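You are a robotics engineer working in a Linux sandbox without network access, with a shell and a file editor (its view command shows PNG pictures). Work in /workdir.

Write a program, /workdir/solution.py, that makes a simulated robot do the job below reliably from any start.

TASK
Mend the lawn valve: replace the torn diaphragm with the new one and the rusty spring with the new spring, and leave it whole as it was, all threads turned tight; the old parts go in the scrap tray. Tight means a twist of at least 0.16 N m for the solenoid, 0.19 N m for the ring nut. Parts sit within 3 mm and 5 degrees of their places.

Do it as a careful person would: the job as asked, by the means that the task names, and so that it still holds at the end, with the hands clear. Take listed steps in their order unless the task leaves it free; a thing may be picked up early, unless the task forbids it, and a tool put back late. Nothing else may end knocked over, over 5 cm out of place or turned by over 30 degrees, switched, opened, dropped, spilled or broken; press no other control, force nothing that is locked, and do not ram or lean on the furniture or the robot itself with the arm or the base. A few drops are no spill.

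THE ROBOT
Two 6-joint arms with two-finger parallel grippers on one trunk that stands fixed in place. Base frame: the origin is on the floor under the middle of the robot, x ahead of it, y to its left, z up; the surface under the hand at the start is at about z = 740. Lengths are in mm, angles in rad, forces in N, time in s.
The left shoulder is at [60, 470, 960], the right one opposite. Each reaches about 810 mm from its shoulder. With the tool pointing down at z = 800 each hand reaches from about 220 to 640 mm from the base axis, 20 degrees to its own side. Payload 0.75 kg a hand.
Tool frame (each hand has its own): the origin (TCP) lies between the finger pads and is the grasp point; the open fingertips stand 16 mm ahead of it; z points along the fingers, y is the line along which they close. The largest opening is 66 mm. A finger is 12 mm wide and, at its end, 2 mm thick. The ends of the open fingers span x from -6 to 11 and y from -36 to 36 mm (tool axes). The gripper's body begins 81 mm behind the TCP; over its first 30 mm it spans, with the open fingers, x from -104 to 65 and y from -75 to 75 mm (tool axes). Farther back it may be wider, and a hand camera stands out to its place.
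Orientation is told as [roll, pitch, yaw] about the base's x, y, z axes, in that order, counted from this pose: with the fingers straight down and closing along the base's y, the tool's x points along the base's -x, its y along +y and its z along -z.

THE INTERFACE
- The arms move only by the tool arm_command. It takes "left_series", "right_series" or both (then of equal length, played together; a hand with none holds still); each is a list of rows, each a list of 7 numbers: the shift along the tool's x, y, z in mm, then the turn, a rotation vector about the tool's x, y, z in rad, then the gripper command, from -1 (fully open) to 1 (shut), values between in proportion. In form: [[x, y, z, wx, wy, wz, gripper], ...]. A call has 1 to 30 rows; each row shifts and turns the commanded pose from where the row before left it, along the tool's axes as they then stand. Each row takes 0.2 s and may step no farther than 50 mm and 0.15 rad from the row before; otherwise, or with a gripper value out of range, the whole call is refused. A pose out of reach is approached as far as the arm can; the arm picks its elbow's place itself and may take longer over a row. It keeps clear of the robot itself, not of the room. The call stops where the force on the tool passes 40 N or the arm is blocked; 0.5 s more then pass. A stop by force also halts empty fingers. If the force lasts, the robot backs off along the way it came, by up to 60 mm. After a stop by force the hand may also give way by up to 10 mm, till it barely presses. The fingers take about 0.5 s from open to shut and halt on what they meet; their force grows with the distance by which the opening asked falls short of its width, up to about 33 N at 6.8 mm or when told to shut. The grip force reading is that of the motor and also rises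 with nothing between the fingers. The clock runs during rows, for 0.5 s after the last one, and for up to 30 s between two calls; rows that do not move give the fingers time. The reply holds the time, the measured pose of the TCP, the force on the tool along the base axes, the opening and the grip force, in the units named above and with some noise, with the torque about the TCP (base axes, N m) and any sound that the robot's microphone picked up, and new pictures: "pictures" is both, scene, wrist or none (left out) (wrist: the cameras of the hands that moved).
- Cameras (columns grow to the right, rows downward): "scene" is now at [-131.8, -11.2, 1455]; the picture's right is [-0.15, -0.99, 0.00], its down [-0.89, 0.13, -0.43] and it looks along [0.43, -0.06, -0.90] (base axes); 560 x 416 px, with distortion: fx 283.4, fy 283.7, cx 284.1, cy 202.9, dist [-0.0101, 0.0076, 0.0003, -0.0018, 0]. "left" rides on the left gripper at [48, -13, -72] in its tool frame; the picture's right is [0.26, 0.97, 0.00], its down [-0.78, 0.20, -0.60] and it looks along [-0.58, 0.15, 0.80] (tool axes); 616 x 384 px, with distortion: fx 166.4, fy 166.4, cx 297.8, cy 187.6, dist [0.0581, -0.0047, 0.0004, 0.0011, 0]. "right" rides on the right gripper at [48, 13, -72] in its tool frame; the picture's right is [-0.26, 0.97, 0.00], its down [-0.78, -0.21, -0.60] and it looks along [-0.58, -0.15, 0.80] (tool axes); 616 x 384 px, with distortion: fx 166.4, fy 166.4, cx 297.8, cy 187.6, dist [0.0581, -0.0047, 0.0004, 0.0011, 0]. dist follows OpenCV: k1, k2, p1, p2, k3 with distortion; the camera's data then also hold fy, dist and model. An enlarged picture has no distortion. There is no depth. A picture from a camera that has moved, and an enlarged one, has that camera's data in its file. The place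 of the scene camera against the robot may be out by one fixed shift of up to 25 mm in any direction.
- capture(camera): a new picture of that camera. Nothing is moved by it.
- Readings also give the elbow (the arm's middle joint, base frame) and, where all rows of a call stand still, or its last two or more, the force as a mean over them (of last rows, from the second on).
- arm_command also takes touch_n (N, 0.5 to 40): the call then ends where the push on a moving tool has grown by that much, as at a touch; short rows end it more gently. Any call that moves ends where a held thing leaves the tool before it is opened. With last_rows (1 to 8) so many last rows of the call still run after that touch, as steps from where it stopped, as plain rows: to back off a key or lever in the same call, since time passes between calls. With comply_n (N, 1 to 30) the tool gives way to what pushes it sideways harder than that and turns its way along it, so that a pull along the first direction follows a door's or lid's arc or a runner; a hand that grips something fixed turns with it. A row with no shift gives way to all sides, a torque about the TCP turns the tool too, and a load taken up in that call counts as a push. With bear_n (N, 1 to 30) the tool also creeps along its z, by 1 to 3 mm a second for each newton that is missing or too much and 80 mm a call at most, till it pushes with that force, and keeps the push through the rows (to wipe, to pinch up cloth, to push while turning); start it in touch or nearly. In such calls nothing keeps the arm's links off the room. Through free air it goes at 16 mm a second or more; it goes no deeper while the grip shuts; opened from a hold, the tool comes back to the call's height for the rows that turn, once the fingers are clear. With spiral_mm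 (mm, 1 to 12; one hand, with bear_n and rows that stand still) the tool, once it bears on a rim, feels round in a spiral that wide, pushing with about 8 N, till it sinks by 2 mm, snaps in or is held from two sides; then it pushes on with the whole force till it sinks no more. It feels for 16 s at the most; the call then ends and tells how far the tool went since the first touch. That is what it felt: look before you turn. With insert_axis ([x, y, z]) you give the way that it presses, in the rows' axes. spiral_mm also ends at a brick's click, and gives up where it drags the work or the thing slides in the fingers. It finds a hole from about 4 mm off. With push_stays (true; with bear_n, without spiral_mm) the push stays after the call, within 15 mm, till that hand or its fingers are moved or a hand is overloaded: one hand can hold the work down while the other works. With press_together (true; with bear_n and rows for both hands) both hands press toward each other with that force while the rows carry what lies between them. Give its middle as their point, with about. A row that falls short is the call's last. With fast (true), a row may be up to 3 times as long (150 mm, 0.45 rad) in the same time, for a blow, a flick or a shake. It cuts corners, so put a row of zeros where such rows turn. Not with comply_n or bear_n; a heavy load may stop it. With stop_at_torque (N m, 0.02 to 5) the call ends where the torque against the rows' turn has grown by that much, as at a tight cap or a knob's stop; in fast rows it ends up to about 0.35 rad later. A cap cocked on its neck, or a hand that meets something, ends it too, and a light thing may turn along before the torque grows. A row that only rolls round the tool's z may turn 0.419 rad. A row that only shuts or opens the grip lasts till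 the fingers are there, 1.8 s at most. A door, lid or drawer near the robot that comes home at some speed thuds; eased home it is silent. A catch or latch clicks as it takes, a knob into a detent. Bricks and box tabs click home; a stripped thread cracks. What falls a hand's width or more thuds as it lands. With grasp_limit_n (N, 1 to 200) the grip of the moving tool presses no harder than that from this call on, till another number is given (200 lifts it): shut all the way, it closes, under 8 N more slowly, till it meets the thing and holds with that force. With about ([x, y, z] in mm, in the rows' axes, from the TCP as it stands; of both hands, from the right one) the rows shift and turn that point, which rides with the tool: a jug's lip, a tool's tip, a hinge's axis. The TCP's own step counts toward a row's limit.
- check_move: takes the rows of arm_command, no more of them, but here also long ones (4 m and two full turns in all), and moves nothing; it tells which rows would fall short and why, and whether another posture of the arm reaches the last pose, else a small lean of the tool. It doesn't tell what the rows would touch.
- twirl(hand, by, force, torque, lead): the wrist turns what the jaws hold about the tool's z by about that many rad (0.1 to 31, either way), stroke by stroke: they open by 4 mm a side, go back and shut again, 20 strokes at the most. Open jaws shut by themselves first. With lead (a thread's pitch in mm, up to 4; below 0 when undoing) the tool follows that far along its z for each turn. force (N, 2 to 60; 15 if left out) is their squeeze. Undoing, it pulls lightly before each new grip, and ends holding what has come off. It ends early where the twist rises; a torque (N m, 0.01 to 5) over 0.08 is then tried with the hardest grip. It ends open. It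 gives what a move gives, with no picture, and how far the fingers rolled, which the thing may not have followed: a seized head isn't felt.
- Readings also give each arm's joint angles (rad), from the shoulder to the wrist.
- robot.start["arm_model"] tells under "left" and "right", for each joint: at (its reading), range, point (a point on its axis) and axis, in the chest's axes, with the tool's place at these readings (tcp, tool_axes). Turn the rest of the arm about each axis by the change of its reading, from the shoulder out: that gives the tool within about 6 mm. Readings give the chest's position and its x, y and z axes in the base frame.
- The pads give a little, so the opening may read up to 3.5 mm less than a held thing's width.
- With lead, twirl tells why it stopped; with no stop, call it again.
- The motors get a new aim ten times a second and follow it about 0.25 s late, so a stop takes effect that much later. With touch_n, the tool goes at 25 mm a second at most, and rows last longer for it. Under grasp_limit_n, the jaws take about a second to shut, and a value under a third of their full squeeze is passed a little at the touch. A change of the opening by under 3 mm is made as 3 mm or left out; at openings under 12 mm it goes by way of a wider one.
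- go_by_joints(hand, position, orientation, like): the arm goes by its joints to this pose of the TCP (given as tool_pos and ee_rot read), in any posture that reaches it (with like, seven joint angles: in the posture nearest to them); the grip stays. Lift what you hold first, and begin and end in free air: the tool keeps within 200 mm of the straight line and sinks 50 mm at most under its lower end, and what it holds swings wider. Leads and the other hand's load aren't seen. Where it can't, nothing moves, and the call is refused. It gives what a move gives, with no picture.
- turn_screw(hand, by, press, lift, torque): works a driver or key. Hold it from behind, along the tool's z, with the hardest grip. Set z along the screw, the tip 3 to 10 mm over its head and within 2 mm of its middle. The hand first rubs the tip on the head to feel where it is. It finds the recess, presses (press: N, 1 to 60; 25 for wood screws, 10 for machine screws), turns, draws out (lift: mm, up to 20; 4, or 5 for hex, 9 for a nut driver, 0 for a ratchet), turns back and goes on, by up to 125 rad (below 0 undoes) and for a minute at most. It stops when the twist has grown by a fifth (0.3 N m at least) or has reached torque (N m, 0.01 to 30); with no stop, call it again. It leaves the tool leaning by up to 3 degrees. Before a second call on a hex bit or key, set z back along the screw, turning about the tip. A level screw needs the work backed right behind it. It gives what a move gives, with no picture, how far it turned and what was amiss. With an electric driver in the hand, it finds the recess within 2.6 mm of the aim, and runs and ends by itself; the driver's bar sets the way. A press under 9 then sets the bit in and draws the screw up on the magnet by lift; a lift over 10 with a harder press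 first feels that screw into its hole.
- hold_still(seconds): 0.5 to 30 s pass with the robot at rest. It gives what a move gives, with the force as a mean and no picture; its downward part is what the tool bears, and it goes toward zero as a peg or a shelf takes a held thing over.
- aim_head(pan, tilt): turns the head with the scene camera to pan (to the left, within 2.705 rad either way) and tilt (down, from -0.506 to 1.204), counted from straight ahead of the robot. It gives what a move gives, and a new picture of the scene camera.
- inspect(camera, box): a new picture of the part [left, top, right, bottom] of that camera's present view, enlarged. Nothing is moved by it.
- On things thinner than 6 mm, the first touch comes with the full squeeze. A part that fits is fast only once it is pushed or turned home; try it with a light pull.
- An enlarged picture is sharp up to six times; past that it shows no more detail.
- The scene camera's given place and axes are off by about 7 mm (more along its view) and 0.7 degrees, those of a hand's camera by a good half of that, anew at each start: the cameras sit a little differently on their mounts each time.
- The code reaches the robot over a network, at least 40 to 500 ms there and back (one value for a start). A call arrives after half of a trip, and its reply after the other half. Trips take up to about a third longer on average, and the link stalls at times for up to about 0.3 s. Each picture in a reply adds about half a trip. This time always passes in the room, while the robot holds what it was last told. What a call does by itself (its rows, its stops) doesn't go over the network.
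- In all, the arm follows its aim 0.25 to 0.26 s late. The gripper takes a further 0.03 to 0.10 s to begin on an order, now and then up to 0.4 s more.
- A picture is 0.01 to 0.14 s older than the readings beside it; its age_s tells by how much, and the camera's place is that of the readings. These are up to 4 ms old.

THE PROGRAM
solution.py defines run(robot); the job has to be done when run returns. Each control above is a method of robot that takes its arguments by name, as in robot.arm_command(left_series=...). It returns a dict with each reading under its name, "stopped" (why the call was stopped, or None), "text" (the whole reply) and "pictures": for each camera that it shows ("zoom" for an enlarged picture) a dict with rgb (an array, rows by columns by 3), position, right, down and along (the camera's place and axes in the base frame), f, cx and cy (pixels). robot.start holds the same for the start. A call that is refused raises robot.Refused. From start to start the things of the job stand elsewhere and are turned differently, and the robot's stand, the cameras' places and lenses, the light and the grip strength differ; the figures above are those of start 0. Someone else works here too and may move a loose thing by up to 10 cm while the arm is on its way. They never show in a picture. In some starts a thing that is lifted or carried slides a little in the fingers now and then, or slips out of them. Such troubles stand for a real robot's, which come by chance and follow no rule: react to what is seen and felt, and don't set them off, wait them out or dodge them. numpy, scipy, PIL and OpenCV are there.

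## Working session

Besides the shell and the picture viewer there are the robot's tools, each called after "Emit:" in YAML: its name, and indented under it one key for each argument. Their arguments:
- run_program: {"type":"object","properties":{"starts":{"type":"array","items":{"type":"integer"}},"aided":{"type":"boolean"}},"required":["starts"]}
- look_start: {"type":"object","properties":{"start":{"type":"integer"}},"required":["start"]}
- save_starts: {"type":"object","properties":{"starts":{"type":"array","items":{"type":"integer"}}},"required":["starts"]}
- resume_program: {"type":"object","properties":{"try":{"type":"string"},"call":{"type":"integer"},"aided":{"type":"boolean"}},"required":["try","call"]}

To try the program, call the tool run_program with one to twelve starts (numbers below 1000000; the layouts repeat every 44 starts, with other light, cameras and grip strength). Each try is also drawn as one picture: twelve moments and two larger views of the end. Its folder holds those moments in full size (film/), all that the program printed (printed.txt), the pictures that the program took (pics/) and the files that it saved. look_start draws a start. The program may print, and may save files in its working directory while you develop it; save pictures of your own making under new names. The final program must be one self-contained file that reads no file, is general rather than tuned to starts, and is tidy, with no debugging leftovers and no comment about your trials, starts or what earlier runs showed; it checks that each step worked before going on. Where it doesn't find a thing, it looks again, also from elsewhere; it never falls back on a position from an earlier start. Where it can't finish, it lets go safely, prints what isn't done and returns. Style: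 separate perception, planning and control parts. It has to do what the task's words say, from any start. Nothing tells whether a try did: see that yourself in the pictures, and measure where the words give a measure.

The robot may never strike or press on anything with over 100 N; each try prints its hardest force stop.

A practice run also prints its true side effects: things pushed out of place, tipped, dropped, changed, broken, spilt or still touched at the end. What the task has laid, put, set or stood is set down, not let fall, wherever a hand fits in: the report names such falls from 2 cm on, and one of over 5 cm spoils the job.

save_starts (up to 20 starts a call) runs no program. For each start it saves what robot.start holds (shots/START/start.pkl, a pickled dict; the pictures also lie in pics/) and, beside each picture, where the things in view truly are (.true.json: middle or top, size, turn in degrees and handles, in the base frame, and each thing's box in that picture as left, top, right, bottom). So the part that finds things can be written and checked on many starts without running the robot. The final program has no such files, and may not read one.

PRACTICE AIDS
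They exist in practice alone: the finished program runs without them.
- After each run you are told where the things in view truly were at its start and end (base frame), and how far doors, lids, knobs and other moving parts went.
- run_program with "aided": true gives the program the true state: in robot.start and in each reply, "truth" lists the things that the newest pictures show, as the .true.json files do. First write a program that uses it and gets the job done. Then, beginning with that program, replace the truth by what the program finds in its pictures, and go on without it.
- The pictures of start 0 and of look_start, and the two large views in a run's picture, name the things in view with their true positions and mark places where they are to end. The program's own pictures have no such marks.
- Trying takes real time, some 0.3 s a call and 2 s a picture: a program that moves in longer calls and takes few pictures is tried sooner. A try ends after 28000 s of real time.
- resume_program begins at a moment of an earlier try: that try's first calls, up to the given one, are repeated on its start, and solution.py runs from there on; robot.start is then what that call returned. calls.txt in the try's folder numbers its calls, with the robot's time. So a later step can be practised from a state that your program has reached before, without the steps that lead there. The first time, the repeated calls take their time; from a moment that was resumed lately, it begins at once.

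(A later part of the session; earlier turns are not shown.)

```bash
cd /workdir && cat src/a_geometry.py src/b_fit.py src/c_shapes.py
```

```text
"""Mend a lawn valve: swap its diaphragm and spring, close it tight, scrap the old parts."""
import copy
from collections import namedtuple
from contextlib import suppress
from functools import partial

import cv2
import numpy as np
from scipy.spatial.transform import Rotation

# ======================================================================== geometry
# Lengths are in mm, angles in rad.

UP = np.array([0.0, 0.0, 1.0])
TOOL_DOWN = np.diag([-1.0, 1.0, -1.0])


def turn(vector):
    return Rotation.from_rotvec(vector).as_matrix()


def turn_vector(matrix):
    return Rotation.from_matrix(matrix).as_rotvec()


def unit(v):
    v = np.asarray(v, float)
    return v / np.maximum(np.linalg.norm(v, axis=-1, keepdims=True), 1e-12)


def norm(v):
    return float(np.linalg.norm(v))


def angle_between(a, b):
    return float(np.arccos(np.clip(unit(a) @ unit(b), -1, 1)))


def swing(a, b):
    """The smallest rotation that takes direction a to direction b."""
    return turn(unit(np.cross(a, b)) * angle_between(a, b))


def wrap(angle, period=2 * np.pi):
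    return (angle + period / 2) % period - period / 2


def heading(angle):
    return np.array([np.cos(angle), np.sin(angle), 0.0])


def pointing_down(yaw):
    return turn(UP * yaw) @ TOOL_DOWN


def ramp(value, start, end):
    return np.clip((value - start) / (end - start), 0, 1)


def corners(middle, half):
    return middle + np.array([[x, y, z] for x in (-1, 1) for y in (-1, 1) for z in (-1, 1)]) * half


def at_height(place, z):
    return np.array([place[0], place[1], z], float)


def apart(a, b):
    """Distance on the level."""
    return np.linalg.norm((np.asarray(a) - b)[..., :2], axis=-1)


def tipped(tilt, toward):
    """Axes whose z leans toward a heading and whose y stays level."""
    return turn(UP * toward) @ turn([0, tilt, 0])


class Pose:
    """A place p with axes R (columns)."""

    def __init__(self, p, R=None):
        self.p = np.array(p, float)
        self.R = np.eye(3) if R is None else np.array(R, float)

    def __matmul__(self, other):
        return Pose(self.at(other.p), self.R @ other.R)

    def at(self, points):
        return np.asarray(points, float) @ self.R.T + self.p

    def local(self, points):
        return (np.asarray(points, float) - self.p) @ self.R

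    def inverse(self):
        return Pose(-self.p @ self.R, self.R.T)

    def shifted(self, by):
        return Pose(self.p + by, self.R)

    @property
    def axis(self):
        return self.R[:, 2]

    @property
    def yaw(self):
        return float(np.arctan2(self.R[1, 0], self.R[0, 0]))

    @property
    def tilt(self):
        return angle_between(self.axis, UP)


def rolled(angle):
    return Pose(np.zeros(3), turn(UP * angle))


def upright(pose):
    return Pose(pose.p, turn(UP * pose.yaw))


# ======================================================================== perception: pictures and edge fitting

# Colour weights whose sum falls where an edge is crossed outward; ANY takes whatever contrast there is.
RED = (1.0, -0.5, -0.5)
GREEN = (-0.5, 1.0, -0.5)
BLUE = (-0.5, -0.5, 1.0)
DARK = (-0.4, -0.4, -0.2)
LIGHT = (0.3, 0.4, 0.3)
NOT_WOOD = (-0.9, -0.3, 0.6)
ANY = (0.0, 0.0, 0.0)

Edges = namedtuple('Edges', 'points tangents outward cues')
Fit = namedtuple('Fit', 'pose share count')


class View:
    """A picture with its camera's pose (axes: right, down, along) and the things known to block its sight."""

    def __init__(self, picture, camera=None):
        self.rgb = np.ascontiguousarray(picture['rgb'])
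        self.smooth = cv2.GaussianBlur(self.rgb.astype(np.float32), (0, 0), 0.9)
        self.camera = camera or camera_pose(picture)
        self.f = picture['f']
        self.matrix = np.array([[self.f, 0, picture['cx']], [0, picture.get('fy', self.f), picture['cy']], [0, 0, 1.0]])
        self.dist = np.array(picture.get('dist', np.zeros(5)), float)
        self.size = np.array(self.rgb.shape[1::-1])
        self.blockers = []

    def in_axes_of(self, pose):
        view, back = copy.copy(self), pose.inverse()
        view.camera, view.blockers = back @ self.camera, [hull.placed(back) for hull in self.blockers]
        return view

    def hues(self):
        """The view without its light and shade, so that the edge of a shadow does not show."""
        view, light = copy.copy(self), self.smooth.mean(2, keepdims=True)
        view.smooth = 270 * (self.smooth - light) / (light + 40)
        return view

    def wires(self, place):
        """The view, showing light wherever it has the fine stripes that a coil of bright wire at this place makes."""
        scale = min(float(self.pixels_per_mm(place)), 20.0)
        grey = np.log(cv2.GaussianBlur(self.rgb.astype(np.float32).mean(2), (0, 0), max(0.7, 0.15 * scale)) + 15)
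        slope = np.hypot(cv2.Sobel(grey, -1, 1, 0), cv2.Sobel(grey, -1, 0, 1)) * scale / 8
        slope = cv2.morphologyEx(slope, cv2.MORPH_CLOSE, disc(scale))
        slope = cv2.morphologyEx(slope, cv2.MORPH_OPEN, disc(1.25 * scale))
        view = copy.copy(self)
        view.smooth = cv2.GaussianBlur(np.dstack([255 * np.tanh((slope / 0.28) ** 2)] * 3), (0, 0), 1.2)
        return view

    def glints(self, place):
        """The view, with the dark gaps filled between the bright wires of a coil at this place."""
        scale = min(float(self.pixels_per_mm(place)), 20.0)
        light = cv2.morphologyEx(self.rgb.min(2).astype(np.float32), cv2.MORPH_CLOSE, disc(scale))
        view = copy.copy(self)
        view.smooth = cv2.GaussianBlur(np.dstack([light] * 3), (0, 0), 1.2)
        return view

    def around(self, place, *radii):
        """The pixels of circles round a place that face the camera."""
        ring = np.array([self.camera.R @ heading(a) for a in np.arange(24) * np.pi / 12])
        return self.project(place + np.vstack([radius * ring for radius in radii]))

    def project(self, points):
        local = self.camera.local(points)
        xy = local[..., :2] / np.maximum(local[..., 2:], 1e-3)
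        if self.dist.any():
            k1, k2, p1, p2, _ = self.dist
            x, y = xy[..., 0], xy[..., 1]
            r2 = np.minimum(x * x + y * y, 6.0)
            gain = 1 + k1 * r2 + k2 * r2 * r2
            xy = np.stack([x * gain + 2 * p1 * x * y + p2 * (r2 + 2 * x * x),
                           y * gain + 2 * p2 * x * y + p1 * (r2 + 2 * y * y)], -1)
        return xy * self.matrix[[0, 1], [0, 1]] + self.matrix[:2, 2]

    def pixels_per_mm(self, points):
        return self.f / np.maximum(self.camera.local(points)[..., 2], 1.0)

    def sees(self, points, border=3):
        pixels = self.project(points)
        clear = (pixels > border).all(-1) & (pixels < self.size - 1 - border).all(-1)
        clear &= self.camera.local(points)[..., 2] > 10
        for blocker in self.blockers:
            clear &= ~blocker.hides(self.camera.p, points)
        return clear

    def sample(self, pixels, image=None):
        flat = np.asarray(pixels, np.float32).reshape(-1, 2)
        padded = np.resize(flat, ((len(flat) + 255) // 256, 256, 2))
        values = cv2.remap(self.smooth if image is None else image, padded, None, cv2.INTER_LINEAR,
                           borderMode=cv2.BORDER_REPLICATE)
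        tail = values.shape[2:]
        return values.reshape((-1,) + tail)[:len(flat)].reshape(np.shape(pixels)[:-1] + tail)


def disc(radius):
    return cv2.getStructuringElement(cv2.MORPH_ELLIPSE, (2 * max(int(radius), 1) + 1,) * 2)


def camera_pose(picture):
    u, _, v = np.linalg.svd(np.array([picture['right'], picture['down'], picture['along']], float).T)
    return Pose(picture['position'], u @ v)


class Hull:
    """A convex body, n . x <= d for each face, that hides what lies behind it."""

    def __init__(self, normals, offsets):
        self.normals, self.offsets = np.array(normals, float), np.array(offsets, float)

    def placed(self, pose):
        normals = self.normals @ pose.R.T
        return Hull(normals, self.offsets + normals @ pose.p)

    def gap(self, points):
        return float((points @ self.normals.T - self.offsets).max(-1).min())

    def hides(self, eye, points):
        rate = (np.asarray(points) - eye) @ self.normals.T
        rate = np.where(np.abs(rate) < 1e-9, 1e-9, rate)
        cut = (self.offsets - self.normals @ eye) / rate
        enter = np.where(rate < 0, cut, 0).max(-1).clip(min=0)
        leave = np.where(rate > 0, cut, 1).min(-1).clip(max=1)
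        return enter < leave


def drum(radius, low, high):
    sides = [heading(a) for a in np.arange(20) * np.pi / 10]
    return Hull(sides + [UP, -UP], [radius] * 20 + [high, -low])


def block(low, high):
    return Hull(np.vstack([np.eye(3), -np.eye(3)]), np.r_[high, -np.array(low, float)])


def line_edge(a, b, outward, cue, count):
    a, b = np.array(a, float), np.array(b, float)
    points = a + np.outer((np.arange(count) + 0.5) / count, b - a)
    return Edges(points, *(np.tile(v, (count, 1)) for v in (unit(b - a), np.array(outward, float), cue)))


def ring_edge(radius, z, cue, count=48, eye=None, side=0):
    """A level circle; side 1 keeps the half of it that a drum of this radius turns to the eye, -1 the other half."""
    angles = (np.arange(count) + 0.5) * 2 * np.pi / count
    radial = np.stack([np.cos(angles), np.sin(angles), 0 * angles], 1)
    if side:
        radial = radial[side * (radial @ eye - radius) > 0]
    return Edges(radial * radius + UP * z, np.cross(UP, radial), radial, np.tile(cue, (len(radial), 1)))


def wall_edges(radius, low, high, cue, eye, count=8):
    """The two outlines of an upright drum."""
    spread = np.arccos(min(radius / max(norm(eye[:2]), 1e-6), 1.0))
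    if spread < 0.3:
        return []
    sides = [heading(np.arctan2(eye[1], eye[0]) + s * spread) for s in (-1, 1)]
    return [line_edge(n * radius + UP * low, n * radius + UP * high, n, cue, count) for n in sides]


def drum_edges(radius, low, high, cue, eye, count=48):
    """The outline of an upright drum."""
    pieces = wall_edges(radius, low, high, cue, eye, count // 6)
    for z, end in ((low, -1), (high, 1)):
        ring = ring_edge(radius, z, cue, count, eye, -1 if end * (eye[2] - z) > 0 else 1)
        pieces.append(ring._replace(outward=ring.outward + end * UP))
    return pieces


def joined(pieces, eye, hulls=()):
    """Edge pieces as one set, without the points that the given bodies hide."""
    edges = Edges(*(np.concatenate(column) for column in zip(*pieces)))
    keep = np.ones(len(edges.points), bool)
    for hull in hulls:
        keep &= ~hull.hides(eye, edges.points)
    return Edges(*(column[keep] for column in edges))


def trace(view, shape, pose):
    """The shape's visible edge points (in its own axes) with their pixels, outward picture normals and cues."""
    edges = shape(pose.local(view.camera.p))
    edges = Edges(*(column[view.sees(pose.at(edges.points))] for column in edges))
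    pixels = view.project(pose.at(edges.points))
    along = unit(view.project(pose.at(edges.points + 0.1 * edges.tangents)) - pixels)
    normals = np.stack([along[:, 1], -along[:, 0]], 1)
    outward = view.project(pose.at(edges.points + 0.1 * edges.outward)) - pixels
    normals *= np.where((normals * outward).sum(1) < 0, -1, 1)[:, None]
    return edges.points, pixels, normals, edges.cues


def contrast(step, cues):
    """How well a colour step (inside minus outside) answers its cue."""
    signed = (step * cues).sum(-1)
    return np.where(np.any(cues != 0, -1), signed, 0.6 * np.linalg.norm(step, axis=-1))


def find_edges(view, pixels, normals, cues, reach):
    """For each point, the offset along its normal (within reach, px) of the best edge, and that edge's strength."""
    half = int(np.ceil(reach.max())) + 2
    offsets = np.arange(-half, half + 1.0)
    line = pixels[:, None] + offsets[:, None] * normals[:, None]
    beside = 1.2 * normals[:, None, ::-1] * [1, -1]
    profile = (view.sample(line) + view.sample(line + beside) + view.sample(line - beside)) / 3
    strength = contrast(profile[:, :-2] - profile[:, 2:], cues[:, None])
    before, here, after = strength[:, :-2], strength[:, 1:-1], strength[:, 2:]
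    offsets = offsets[2:-2]
    peak = (here >= before) & (here > after) & (here > 0) & (np.abs(offsets) <= reach[:, None])
    score = np.where(peak, np.sqrt(here.clip(min=0)) * np.exp(-0.7 * (offsets / reach[:, None]) ** 2), 0)
    rows, best = np.arange(len(pixels)), score.argmax(1)
    bend = (before - 2 * here + after)[rows, best].clip(max=-1e-6)
    fine = (0.5 * (before - after)[rows, best] / bend).clip(-0.5, 0.5)
    return offsets[best] + fine, np.where(score[rows, best] > 0, here[rows, best], 0)


def slide(view, shape, pose, reach):
    """The pose moved across the line of sight, by up to reach, to where the shape's edges have most contrast."""
    points, pixels, normals, cues = trace(view, shape, pose)
    if len(points) < 8:
        return pose
    middle = pose.at(points.mean(0))
    scale = float(view.pixels_per_mm(middle))
    stride = max(1.5, reach * scale / 14)
    grid = np.arange(-14, 15)[np.abs(np.arange(-14, 15)) * stride <= reach * scale + 1] * stride
    shifts = np.stack(np.meshgrid(grid, grid), -1).reshape(-1, 2)
    image = cv2.GaussianBlur(view.smooth, (0, 0), 0.5 * stride)
    moved = pixels + shifts[:, None]
    step = view.sample(moved - stride * normals, image) - view.sample(moved + stride * normals, image)
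    score = np.tanh(contrast(step, cues) / 40).mean(1)
    best = shifts[np.argmax(score - 0.03 * np.linalg.norm(shifts, axis=1) / (reach * scale))]
    return pose.shifted(view.camera.R[:, :2] @ best / scale)


def fit(views, shape, pose, windows, shift=10.0, lean=0.1, spin=1e-4):
    """Fit a shape's pose to the edges in some pictures, searching within each of the windows (mm) in turn.

    shift, lean and spin tell how well the given pose is known. The share is that of edge points which agree."""
    prior = 1 / np.r_[np.broadcast_to(shift, 3), np.broadcast_to(lean, 2), spin]
    first, state = pose, np.zeros(6)

    def moved(s):
        return Pose(first.p + s[:3], first.R @ turn(s[3:]))

    def misses(s):
        at = moved(s).at
        return np.concatenate([((view.project(at(points)) - found) * normals).sum(1) for view, points, found, normals in sights])

    share, count = 0.0, 0
    for window in windows:
        sights, measures = [], []
        for view in views:
            points, pixels, normals, cues = trace(view, shape, moved(state))
            if len(points) >= 8:
                scale = view.pixels_per_mm(moved(state).at(points))
                reach = (window * scale).clip(2.5, 60)
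                offset, strength = find_edges(view, pixels, normals, cues, reach)
                sights.append((view, points, pixels + offset[:, None] * normals, normals))
                measures.append([scale, reach, (strength / 12).clip(0, 1) * (strength > 3)])
        if not sights:
            return Fit(moved(state), 0.0, 0)
        scale, reach, trust = np.hstack(measures)
        for spread in (1.0, 0.6, 0.35, 0.2, 0.2):
            miss = misses(state)
            slope = np.stack([(misses(state + d) - miss) / d.sum() for d in np.diag([0.01] * 3 + [1e-4] * 3)], 1)
            weight = trust / (1 + (miss / np.maximum(spread * reach, 0.7)) ** 2) ** 2
            normal = slope.T @ (slope * weight[:, None]) + np.diag(prior ** 2)
            state = state - np.linalg.solve(normal, slope.T @ (weight * miss) + prior ** 2 * state)
        agree = (np.abs(misses(state)) < np.maximum(1.2, max(0.5, 0.65 * window) * scale)) & (trust > 0)
        share, count = float(agree.mean()), len(agree)
    return Fit(moved(state), share, count)


# ======================================================================== perception: what the things look like
# Each shape maps the eye's place, in the thing's own axes (origin: middle of its foot, z up), to the edges it shows.

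FINGER_MIDDLE = 2.6      # the fingertips' middle along the tool's x
FINGER_END = 16.0
OPEN = 66.0


def finger_shape(width):
    def shape(eye):
        pieces = []
        for s in (-1, 1):
            def at(x, y, back):
                return [FINGER_MIDDLE + x, s * (width / 2 + y), FINGER_END - back]
            pieces += [line_edge(at(-4.6, -0.1, 0), at(4.0, -0.1, 0), [0, -0.3 * s, 1], DARK, 12),
                       line_edge(at(-5.44, 0.0, 1), at(-13.24, 2.19, 24), [-1, 0, 0], DARK, 14),
                       line_edge(at(5.22, 2.57, 2), at(9.82, 12.14, 24), [0.3, s, 0], DARK, 14)]
        return joined(pieces, eye)
    return shape


def finger_hulls(width, margin=0.8):
    hulls = []
    for s in (-1, 1):
        normals = unit([[0, 0, 1], [0, -s, -0.095], [0, s, 0.45], [1, 0, 0.26], [-1, 0, 0.34], [0, 0, -1]])
        points = np.array([[0, 0, 0], [0, s * width / 2, 0], [0, s * (width / 2 + 1.7), 0],
                           [5, 0, 0], [-5.1, 0, 0], [0, 0, -100]]) + [FINGER_MIDDLE, 0, FINGER_END]
        hulls.append(Hull(normals, (normals * points).sum(1) + margin))
    return hulls


PLATE = np.array([100.0, 55.0, 8.0])     # half length, half width, thickness
TRAY = np.array([75.0, 55.0, 28.0])
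TRAY_FLOOR = 4.0
VALVE_HEIGHT = 137.0
PIPE_HULL = block([-102, -17, 0], [102, 17, 48])
BODY_HULLS = [drum(27, 0, 70), PIPE_HULL]
TOP_HULLS = [drum(31, 58, 80), drum(20, 78, 101), drum(14.5, 97, 133)]


def plate_edges(eye, which):
    ends = np.array([[1, 1, 0], [-1, 1, 0], [-1, -1, 0], [1, -1, 0]]) * PLATE
    pieces = []
    for a, b in zip(ends[which], np.roll(ends, -1, 0)[which]):
        outward = unit(a + b)
        level = UP * (0 if outward @ (eye - a) > 0 else PLATE[2])
        pieces.append(line_edge(a + level, b + level, outward, NOT_WOOD, int(norm(a - b) / 5)))
    return joined(pieces, eye, BODY_HULLS + TOP_HULLS)


plate_shape, plate_sides, plate_ends = (partial(plate_edges, which=which) for which in ([0, 1, 2, 3], [0, 2], [1, 3]))


def cap_shape(eye):
    """The solenoid's red cap, in the axes of the valve."""
    return joined(drum_edges(8.4, VALVE_HEIGHT - 3, VALVE_HEIGHT, RED, eye, 36), eye)


def whole_valve_shape(eye):
    return joined([plate_shape(eye), cap_shape(eye)], eye)


def stem_shape(cue):
    return lambda eye: joined(drum_edges(7.1, 4, 17.5, cue, eye, 36), eye, [drum(22, 0, 2.5)])


def diaphragm_shape(brim_cue, stem_cue):
    def shape(eye):
        brim = joined(drum_edges(22, 0.5, 2.5, brim_cue, eye, 64), eye, [drum(8, 4, 19)])
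        return joined([brim, stem_shape(stem_cue)(eye)], eye)
    return shape


def spring_shape(cue):
    return lambda eye: joined(drum_edges(9.6, 0.8, 22.2, cue, eye), eye)


def bonnet_shape(eye):
    """What shows of the bonnet and its solenoid while the ring nut rides on it."""
    dome = joined([ring_edge(19.75, 26, GREEN, 72)], eye, [drum(14.5, 38, 69)])
    neck = ring_edge(13.5, 39.5, -np.array(GREEN), 48, eye, 1)
    return joined([dome, neck] + drum_edges(8.4, 70, 73, RED, eye, 36), eye)


def squashed(shape, factor):
    def narrower(eye):
        edges = shape(eye / [1, factor, 1])
        return edges._replace(points=edges.points * [1, factor, 1], tangents=edges.tangents * [1, factor, 1])
    return narrower


def shares(rgb):
    """The red, green and blue share of each pixel's light."""
    return np.moveaxis(rgb / (rgb.sum(-1, keepdims=True) + 30), -1, 0)


def blue(rgb):
    r, g, b = shares(rgb)
    return ramp(b - np.maximum(r, g), 0.05, 0.15)


def green(rgb):
    r, g, b = shares(rgb)
    return ramp(g - np.maximum(r, b), 0.03, 0.09)


def red(rgb):
    r, g, b = shares(rgb)
    return ramp(r - g - 1.5 * np.abs(g - b), 0.04, 0.1)


def rust(rgb):
    r, g, b = shares(rgb)
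    redness = r - g - np.abs(g - b)
    return ramp(redness, 0.03, 0.08) * ramp(redness, 0.25, 0.18)


def warm(rgb):
    r, _, b = shares(rgb)
    return ramp(r - b, 0.03, 0.07)


def faded(rgb):
    """A warm grey that is darker than wood."""
    r, _, b = shares(rgb)
    light = rgb.mean(-1) / max(np.percentile(rgb.mean(-1), 85), 1)
    return ramp(r - b, 0.01, 0.035) * ramp(r - b, 0.16, 0.125) * ramp(light, 0.95, 0.75)


def grey(rgb):
    """Much less warm than the wood in the picture, and not merely blown out."""
    r, _, b = shares(rgb)
    wood = max(np.percentile(r - b, 80), 0.05)
    return ramp(r - b, 0.75 * wood, 0.45 * wood) * ramp(rgb.max(-1), 250, 235)


def wood_hue(rgb):
    """From 0 for yellow to 1 for red, where the colour is one that wood has; else nan."""
    r, g, b = shares(rgb)
    hue = (r - g) / np.maximum(r - b, 0.01)
    return np.where((r - b > 0.06) & (hue > 0.05) & (hue < 0.7) & (rgb.sum(-1) > 150), hue, np.nan)


# tint: picks out its colour, which it has within patch mm of its axis and on the ring (radius, height) that mark gives;
# pinch: the height at which it is gripped; width: what the grip then reads; opening, force: of the fingers for it;
# seat, entry: its foot's height in the valve, and where it first meets the valve; tilts: how else than upright it can lie.
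Part = namedtuple('Part', 'name shape tint patch mark radius height pinch width opening force seat entry tilts')

NUT = Part('ring nut', None, grey, 30, None, 30, 20, 9, 58.3, OPEN, 30, 60, 101, ())
BONNET = Part('bonnet', bonnet_shape, green, 20, (17, 26), 30, 73, 45, 26.6, 48, 30, 64, 74, ())
OLD_SPRING = Part('rusty spring', spring_shape(ANY), rust, 10, (8.5, 21), 9.6, 23, 13, 18.9, 36, 24, 64, 79, (np.pi / 2,))
NEW_SPRING = OLD_SPRING._replace(name='new spring', shape=spring_shape(LIGHT), tint=grey)
OLD_DIAPHRAGM = Part('torn diaphragm', diaphragm_shape(NOT_WOOD, ANY), faded, 22, (17, 2.5), 22, 19, 12.5, 11.3, 28, 12,
                     60, 70, (0.35,))
NEW_DIAPHRAGM = OLD_DIAPHRAGM._replace(name='new diaphragm', shape=diaphragm_shape(DARK, BLUE), tint=blue, patch=8, mark=(3, 19))
SPRINGS = (OLD_SPRING, NEW_SPRING)
DIAPHRAGMS = (OLD_DIAPHRAGM, NEW_DIAPHRAGM)
SPARES = (NEW_DIAPHRAGM, NEW_SPRING)
SCRAP = (OLD_DIAPHRAGM, OLD_SPRING)
STEMS = {OLD_DIAPHRAGM: stem_shape(ANY), NEW_DIAPHRAGM: stem_shape(BLUE)}     # all that shows of them in the valve
STEM_WIDTH = 14.2
NUT_PITCH = 3.0
NUT_THREAD = 19.7      # how far the nut turns from the start of its thread to its seat


def hulls_of(part, pose):
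    drums = [(30, -4, 20), (20, 0, 39), (14.5, 0, 73)] if part is BONNET else [(part.radius, 0, part.height)]
    return [drum(*size).placed(pose) for size in drums]
```

```bash
cd /workdir && cat src/d_find.py src/f_plan.py
```

```text
# ======================================================================== perception: finding things

class Chart:
    """A grid over the part of the bench that the arms can get at, onto which pictures are laid flat."""

    def __init__(self, level, cell):
        self.cell = cell
        x, y = np.meshgrid(np.arange(120, 760, cell), np.arange(-760, 760, cell), indexing='ij')
        self.points = np.stack([x, y, np.full(x.shape, level)], -1).astype(float)

    def seen(self, view):
        return view.sees(self.points) & (view.pixels_per_mm(self.points) > 0.2)

    def lay(self, view, tint, unseen=0.0):
        seen = self.seen(view)
        layer = np.full(seen.shape, unseen, np.float32)
        if seen.any():
            layer[seen] = view.sample(view.project(self.points[seen]), tint(view.smooth).astype(np.float32))
        return layer

    def cells(self, places):
        index = np.round((places[:, :2] - self.points[0, 0, :2]) / self.cell).astype(int)
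        return tuple(index.clip(0, np.array(self.points.shape[:2]) - 1).T)

    def distance_from(self, mask):
        return cv2.distanceTransform((~mask).astype(np.uint8), cv2.DIST_L2, 5) * self.cell

    def offsets(self, reach):
        steps = np.arange(-int(reach / self.cell), int(reach / self.cell) + 1) * self.cell
        return np.meshgrid(steps, steps, indexing='ij')

    @staticmethod
    def stands_out(layer, inside, around):
        kernel = inside / inside.sum() - around / around.sum()
        return cv2.filter2D(layer, -1, kernel.astype(np.float32), borderType=cv2.BORDER_REPLICATE)

    def peaks(self, score, least, spacing):
        """Cells of the score's local maxima, best first."""
        cells = np.argwhere((score >= cv2.dilate(score, disc(spacing / self.cell))) & (score > least))
        return sorted(map(tuple, cells), key=lambda cell: -score[cell])


def oblongs(view, tint, size, level):
    """Likely poses of a flat oblong of this half length, half width and height, best first."""
    chart = Chart(level + size[2], 4.0)
    layer = chart.lay(view, tint, unseen=0.4)
    x, y = chart.offsets(norm(size[:2]) + 45)
    yaws, scores = np.arange(24) * np.pi / 24, []
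    for c, s in zip(np.cos(yaws), np.sin(yaws)):
        outside = np.maximum(np.abs(c * x + s * y) - size[0], np.abs(c * y - s * x) - size[1])
        scores.append(chart.stands_out(layer, outside < 0, (outside > 4) & (outside < 30)))
    return [Pose(at_height(chart.points[cell], level), turn(UP * yaws[np.argmax([s[cell] for s in scores])]))
            for cell in chart.peaks(np.max(scores, 0), 0.3, 50)]


def patches(views, part, level):
    """Places on a level where a patch of the part's colour and size stands out, best first."""
    chart = Chart(level + min(part.height / 2, 12), 2.0)
    radius = np.hypot(*chart.offsets(part.patch + 22))
    score = np.max([chart.stands_out(chart.lay(view, part.tint, 0.3), radius < 0.85 * part.patch, radius > part.patch + 8)
                    for view in views], 0)
    return [at_height(chart.points[cell], level) for cell in chart.peaks(score, 0.15, part.patch + 8)]


def best_of(fits):
    return max(fits, key=lambda found: found.share)


def fit_fingers(view, tool, width):
    """The tool's pose as its own camera sees it, which may sit a centimetre off its place on the mount."""
    shape = finger_shape(width)
    starts = [slide(view, shape, tool.shifted(view.camera.axis * depth), 12) for depth in (0, -7, 7, -14, 14)]
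    return best_of(fit([view], shape, start, (5, 3, 2, 1, 0.6), 5.0, 0.007, 0.007) for start in starts)


def borne_out(view, found, *pieces):
    """A fit, with its share cut down where one of these pieces of its shape is out of sight or does not agree."""
    least = min(fit([view], piece, found.pose, (2.5,), 1e-3, 1e-5, 1e-5).share for piece in pieces)
    return found._replace(share=min(found.share, 1.4 * least))


def fit_freely(view, shape, start):
    """Fit a shape of the valve on the hues, then on the plain picture, whose edges are truer where they show."""
    found = fit([view.hues()], shape, start, (9, 5, 3, 2), 20, 0.1, 0.1)
    return found._replace(pose=fit([view], shape, found.pose, (0.8, 0.5), 20, 0.1, 0.1).pose)


def fit_whole_valve(view, guess):
    """The pose of the closed valve, from a camera whose own pose is but roughly known."""
    fits, hues = [], view.hues()
    for start in (guess, slide(hues, plate_shape, guess, 35)):
        plate = fit([hues], plate_shape, start, (12, 6, 3), 20, 0.03, 0.1).pose
        cap = slide(hues, cap_shape, plate, 35).at(UP * VALVE_HEIGHT)
        found = fit_freely(view, whole_valve_shape, Pose(plate.p, swing(plate.axis, cap - plate.p) @ plate.R))
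        fits.append(borne_out(hues, found, plate_sides, plate_ends, cap_shape))
    return best_of(fits)


def fit_plate(view, guess, reach):
    """Where the valve stands on its known level."""
    view = view.hues()
    sight = slide(view, plate_shape, guess, reach).p - view.camera.p
    start = Pose(view.camera.p + sight * (guess.p - view.camera.p)[2] / sight[2], guess.R)
    found = fit([view], plate_shape, start, (max(reach / 2, 4), 4, 3, 2), (20, 20, 0.01), 1e-4, 0.2)
    return borne_out(view, found, plate_sides, plate_ends)


def middle_of(part, pose):
    return pose.at(UP * part.height / 2)


def lowest(part, pose):
    return min(pose.p[2], pose.at(UP * part.height)[2]) - part.radius * np.sin(pose.tilt)


def grounded(view, part, pose, level):
    """A pose seen in one picture, moved along the line of sight till the part rests on the bench or on a board."""
    sight, height = pose.p - view.camera.p, lowest(part, pose) - level
    return pose.shifted(sight * (np.clip(height, 0, 9) - height) / sight[2])


def suited(views, part, pose, in_valve=False):
    """The pictures and the shape by which a part shows best; the new spring mirrors whatever is round it."""
    if part is NEW_SPRING:
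        views = [(view.glints if in_valve else view.wires)(middle_of(part, pose)) for view in views]
    return views, STEMS.get(part, part.shape) if in_valve else part.shape


def coil_likeness(view, middle):
    """Near 1 where a bright coil lies clear on wood, near 0 on other things."""
    inside, around, wires = view.around(middle, 3, 7), view.around(middle, 20, 26), view.wires(middle)
    return (wires.sample(inside).mean() - wires.sample(around).mean()) / 255 * warm(view.sample(around)).mean()


def fit_part(views, part, guess, reach, in_valve=False):
    """The pose of a part that lies within reach of a guess: as guessed, upright, or in any way that it can lie."""
    (views, shape), middle = suited(views, part, guess, in_valve), middle_of(part, guess)
    others = [tipped(tilt, toward) for tilt in part.tilts for toward in np.arange(7) * 2 * np.pi / 7]
    best = Fit(guess, 0.0, 0)
    for attitude in [guess.R] + [np.eye(3)] * (guess.tilt > 0.05) + others:
        start = slide(views[0], shape, Pose(middle - attitude[:, 2] * part.height / 2, attitude), reach)
        found = fit(views, shape, start, (4, 2, 1.2, 0.8), 6.0, 0.15)
        if found.pose.tilt < 0.1:
            found = fit(views, shape, Pose(middle_of(part, found.pose) - UP * part.height / 2), (1.5, 0.8), 6.0, 0.01)
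        if found.count >= 25 and found.share > best.share + (0.06 if best.pose.tilt < 0.1 else 0):
            best = found
        if best.share > 0.85:
            break
    return best


def has_look(view, part, pose, in_valve=False):
    """Whether what has been fitted has the part's colour, or the new spring's wires."""
    middle = middle_of(part, pose)
    if part is NEW_SPRING and in_valve:
        return view.wires(middle).sample(view.around(middle, 7, 9)).mean() > 0.7 * 255
    if part is NEW_SPRING:
        return coil_likeness(view, middle) > 0.45
    pixels = view.project(pose.at(ring_edge(*part.mark, ANY).points))
    return view.sample(pixels, part.tint(view.smooth).astype(np.float32)).mean() > 0.3


def is_convincing(view, part, found):
    enough = found.share > 0.35 and found.count >= 50 if part is NEW_SPRING else found.share > 0.6
    return enough and has_look(view, part, found.pose)


def fit_in_valve(views, part, guess):
    """The pose of a part that is upright in the valve at about this place, or else lies awry on it."""
    shown, shape = suited(views, part, guess, True)
    lean = 0.1 if part in SPRINGS else 0.01
    found = best_of(fit(shown, shape, guess.shifted(UP * rise), (4, 2, 1.2, 0.8), 4.0, lean) for rise in (0, 5))
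    return found if found.share > 0.6 else best_of([found, fit_part(views, part, guess.shifted(UP * 6), 16, True)])


def is_seated(part, pose, seat):
    miss = middle_of(part, pose) - middle_of(part, seat)
    return norm(miss[:2]) < 2.7 and -3.5 < miss[2] < 1.3 and pose.tilt < 0.2


def fit_held(view, part, held, width):
    """A held part's pose in the tool's axes; the fingers keep it midway between them.

    One picture hardly tells a spring's depth and lean, so these are left as they were unless it is seen to have slid."""
    (view,), shape = suited([view.in_axes_of(view.tool)], part, held)
    shape = squashed(shape, (width + 0.9) / STEM_WIDTH) if part in DIAPHRAGMS else shape
    give = 0.25 if part in SPRINGS else 1.0
    found = fit([view], shape, held, (2.5, 1.5, 0.8), (1.5, 0.3, give), (0.01, 0.04 * give))
    if found.share < 0.7:
        for lean in (0, -0.2, 0.2):
            start = held @ Pose(UP * part.pinch, turn([0, lean, 0])) @ Pose(-UP * part.pinch)
            other = fit([view], shape, slide(view, shape, start, 10), (4, 2, 1.2, 0.8), (4, 1, 4), (0.02, 0.2))
            if other.share > max(found.share + 0.15, 0.62) and abs(other.pose.at(UP * part.pinch)[1]) < 1.5:
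                found = other
    return found


# ======================================================================== planning: grasps, releases and free places

UPRIGHT_REACH = 575.0     # from the shoulder, with the tool pointing straight down at the bench
LEANING_REACH = 690.0
LEANS = (0.0, -0.2, 0.2, -0.35, 0.35, -0.5, 0.5, -0.7, 0.7, -0.9)     # of the tool against a part's axis; below 0 the camera dips


class Bench:
    """What is known of the work: the valve, the parts in it, the places of the loose ones, and where it is bare."""

    def __init__(self, valve):
        self.valve, self.tray = valve, None
        self.inside = [OLD_DIAPHRAGM, OLD_SPRING, BONNET]
        self.places = {}      # of the loose parts whose place is known
        self.hints = {}       # where to look first for the others
        self.spoilt = []      # places where setting down has failed
        self.mistaken = []    # parts, each with a place where something else has been taken for it
        self.undone = 0.0     # how far the ring nut is turned back from its seat
        self.chart = Chart(self.level, 4.0)
        self.looks, self.sightings, self.redness = np.zeros((3,) + self.chart.points.shape[:2])

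    @property
    def level(self):
        return self.valve.p[2]

    def in_valve(self, height):
        return self.valve.shifted(UP * height)

    @property
    def nut(self):
        """The ring nut, with the height at which it now sits."""
        return NUT._replace(seat=NUT.seat + np.clip(self.undone, 0, NUT_THREAD) * NUT_PITCH / (2 * np.pi))

    def forget(self, part, near):
        self.places.pop(part, None)
        self.inside = [thing for thing in self.inside if thing is not part]
        self.hints[part] = near

    def in_tray(self, place, margin=0):
        return bool((np.abs(self.tray.local(place)) < TRAY - margin)[:2].all())

    def note_bare(self, view):
        hue = self.chart.lay(view, wood_hue, np.nan)
        wood = np.isfinite(hue)
        if wood.sum() > 500:
            self.looks += self.chart.seen(view)
            self.sightings[wood] += 1
            self.redness[wood] += hue[wood] - np.median(hue[wood])

    @property
    def bare(self):
        """Where the bench's own wood has been seen; boards that lie on it are redder."""
        redness = cv2.blur(self.redness, (5, 5)) / np.maximum(cv2.blur(self.sightings, (5, 5)), 0.1)
        boards = cv2.dilate(cv2.erode((redness > 0.06).astype(np.uint8), disc(6)), disc(10))
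        return (self.sightings > 0.45 * self.looks) & (boards == 0)

    def fixture_gaps(self):
        """How far each place of the chart is from the valve and from the tray."""
        return [(np.abs(pose.local(self.chart.points)) - size)[..., :2].max(-1)
                for pose, size in ((self.valve, PLATE), (self.tray, TRAY))]

    @property
    def clutter(self):
        """How high an unknown thing may stand at each place of the chart: the wider it is, the higher."""
        unknown = (self.sightings <= 0.45 * self.looks) & (self.chart.points[..., 0] > DECK_EDGE + 60)
        unknown &= np.min(self.fixture_gaps(), 0) > 25
        depth = self.chart.distance_from(cv2.morphologyEx(unknown.astype(np.uint8), cv2.MORPH_OPEN, disc(3)) == 0)
        return np.minimum(4.5 * depth, 270)

    def is_taken(self, place, part):
        """Whether what is seen at a place is known to be something other than this part."""
        if part in SPARES and part not in self.hints and self.in_tray(place):
            return True
        return (any(apart(place, pose.p) < 0.8 * thing.radius for thing, pose in self.places.items())
                or sum(thing is part and apart(place, wrong) < 25 for thing, wrong in self.mistaken) > 1)


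class Room:
    """What a hand has to keep clear of while it handles a part."""
    BODY = np.array([[x, y, z] for x in np.linspace(-104, 65, 8) for y in np.linspace(-75, 75, 7) for z in (-81, -111)]
                    + [[60, y, -62] for y in (-35, 0, 35)] + [[x, y, -200] for x in (-45, 45) for y in (-45, 45)])

    def __init__(self, bench, part):
        self.chart, self.clutter, self.level = bench.chart, bench.level + bench.clutter, bench.level
        if part in bench.places:
            self.level = min(self.level, lowest(part, bench.places[part]))
        valve = [block(-PLATE * [1, 1, 0], PLATE), drum(27, 0, 64), PIPE_HULL] + (TOP_HULLS if BONNET in bench.inside else [])
        self.hulls = [DECK.placed(Pose([-6, 0, 0]))] + [hull.placed(bench.valve) for hull in valve]
        self.hulls += [hull for thing, pose in bench.places.items() if thing is not part for hull in hulls_of(thing, pose)]
        self.fingers = np.array([[FINGER_MIDDLE + x, side * min(part.opening / 2 + y, 75), FINGER_END - back]
                                 for back in (0, 10, 20, 35, 50, 65, 80) for x in (-5.1 - 0.34 * back, 4.8 + 0.21 * back)
                                 for y in (0.1 * back, 1.7 + 0.44 * back) for side in (-1, 1)])

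    def crowding(self, tool):
        """A cost that grows as the hand comes near the bench or a thing on it, and is infinite where it would hit one."""
        body = tool.at(self.BODY)
        points = np.vstack([tool.at(self.fingers), body])
        gap = min([hull.gap(points) for hull in self.hulls] + [2 * (points[:, 2].min() - self.level) + 6])
        doubt = ramp((self.clutter[self.chart.cells(body)] - body[:, 2]).max(), -10, 60)
        return np.inf if gap < 0 else 3 * max(0.0, 1 - gap / 20) ** 2 + 1.2 * doubt


def awkwardness(hand, tool):
    """A cost for tilting and rolling the tool, infinite beyond the arm's reach."""
    roll = wrap(tool.yaw - hand.down(tool.p).yaw)
    short = max(0.0, 5 - hand.spare_reach(tool))
    return np.inf if short > 10 else angle_between(tool.axis, -UP) + 0.12 * abs(roll) + 0.05 * short


def hover(tool, part):
    """The pose from which the hand looks at a part and then comes down on it."""
    return tool.shifted(-tool.axis * (part.height - part.pinch + 30))


def lifted(tool, part):
    """The pose to which the hand first lifts a part: off the bench, and out from under the edge of the robot's body."""
    return tool.shifted([max(0.0, DECK_EDGE + part.radius + 20 - tool.at(PAD)[0]), 0, 30])


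def gripping(part, pose, yaw=0.0, lean=0.0, pad=PAD):
    R = pose.R @ pointing_down(yaw) @ turn([0, lean, 0])
    return Pose(pose.at(UP * part.pinch) - R @ pad, R)


def grasps(hand, bench, part, pose):
    """Tool poses that grip a loose part, with their costs, best first; a straight hold is worth most."""
    room, middle, options = Room(bench, part), middle_of(part, pose), []
    axes = [pose.axis, -pose.axis] if part in SPRINGS and pose.tilt > 0.8 else [pose.axis]
    for axis in axes:
        R = tipped(angle_between(axis, UP), np.arctan2(axis[1], axis[0]))
        laid = Pose(middle - axis * part.height / 2, R)
        for lean in LEANS:
            for yaw in np.arange(24) * np.pi / 12:
                tool = gripping(part, laid, yaw, lean)
                cost = awkwardness(hand, tool) + (1 + 2 * abs(lean) if lean else 0)
                if np.isfinite(cost) and tool.axis[2] < -0.6:
                    cost += room.crowding(tool)
                    cost += 2 * DECK.hides((hover(tool, part) @ hand.mount).p, corners(middle, part.radius)).mean()
                    options.append((cost, tool))
    return sorted((option for option in options if np.isfinite(option[0])), key=lambda option: option[0])


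def releases(hand, bench, place):
    """Tool poses that stand the held part upright with its foot at a place, best first."""
    part, held = hand.hold
    room, tools = Room(bench, part), [Pose(place, turn(UP * yaw)) @ held.inverse() for yaw in np.arange(24) * np.pi / 12]
    costs = [awkwardness(hand, tool) + room.crowding(tool) for tool in tools]
    return [tools[i] for i in np.argsort(costs) if np.isfinite(costs[i])]


def across_pipe(hand, valve):
    """The yaw of the tool, against the valve's, at which its camera sees both ends of the valve's plate."""
    return min((-np.pi / 2, np.pi / 2), key=lambda yaw: abs(wrap(valve.yaw + yaw - hand.bearing(valve.p))))


def free_places(bench, part, setter, fetcher, other):
    """Places to set a part down, best first: roomy, handy for the hand that is to fetch it, and out of the way."""
    points, distance_from = bench.chart.points, bench.chart.distance_from
    taken = cv2.morphologyEx((~bench.bare).astype(np.uint8), cv2.MORPH_OPEN, disc(3))
    maybe_tall = cv2.morphologyEx(taken, cv2.MORPH_OPEN, disc(18)).astype(bool) & (points[..., 0] > 260)
    gaps = [distance_from(taken > 0), points[..., 0] - DECK_EDGE - 30] + bench.fixture_gaps()
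    gaps += [apart(points, pose.p) - 1.5 * thing.radius - 10 for thing, pose in bench.places.items() if thing is not part]
    gaps += [apart(points, place) for place in bench.spoilt]
    room = np.min(gaps, 0) - max(part.opening / 2, part.radius)
    cost = 0.05 * apart(points, bench.valve.p) - np.minimum(room, 45)
    cost += 0.4 * np.maximum(0, 130 - distance_from(maybe_tall))
    cost += 0.3 * np.maximum(0, apart(points, fetcher.shoulder) - UPRIGHT_REACH + 10)
    cost += 0.3 * np.maximum(0, apart(points, setter.shoulder) - UPRIGHT_REACH + 15)
    cost += 0.3 * np.maximum(0, 270 - apart(points, setter.shoulder))
    if part is BONNET:
        cost += 0.5 * np.maximum(0, 155 - apart(points, bench.valve.p))
        cost += 0.1 * np.maximum(0, LEANING_REACH + 60 - apart(points, other.shoulder))
    farthest = LEANING_REACH if part in SCRAP else UPRIGHT_REACH + 5
    usable = (room > 8) & (apart(points, setter.shoulder) < UPRIGHT_REACH + 5) & (apart(points, fetcher.shoulder) < farthest)
    score = np.where(usable, 500 - cost, 0).astype(np.float32)
    return [at_height(points[cell], bench.level) for cell in bench.chart.peaks(score, 1, 16)]


def tray_places(bench, hand):
    """Places on the tray's floor, best first: clear of what lies there, then near the hand's shoulder."""
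    def cost(place):
        crowded = sum(max(0.0, thing.radius + 40 - apart(place, pose.p)) for thing, pose in bench.places.items())
        return crowded + 0.1 * apart(place, hand.shoulder) + sum(100 for bad in bench.spoilt if apart(place, bad) < 25)

    return sorted((bench.tray.at([x, y, TRAY_FLOOR]) for x in (-32, 32, 0) for y in (-9, 9)), key=cost)


def is_straight(hold):
    return angle_between(hold.pose.axis, -UP) < 0.14
```

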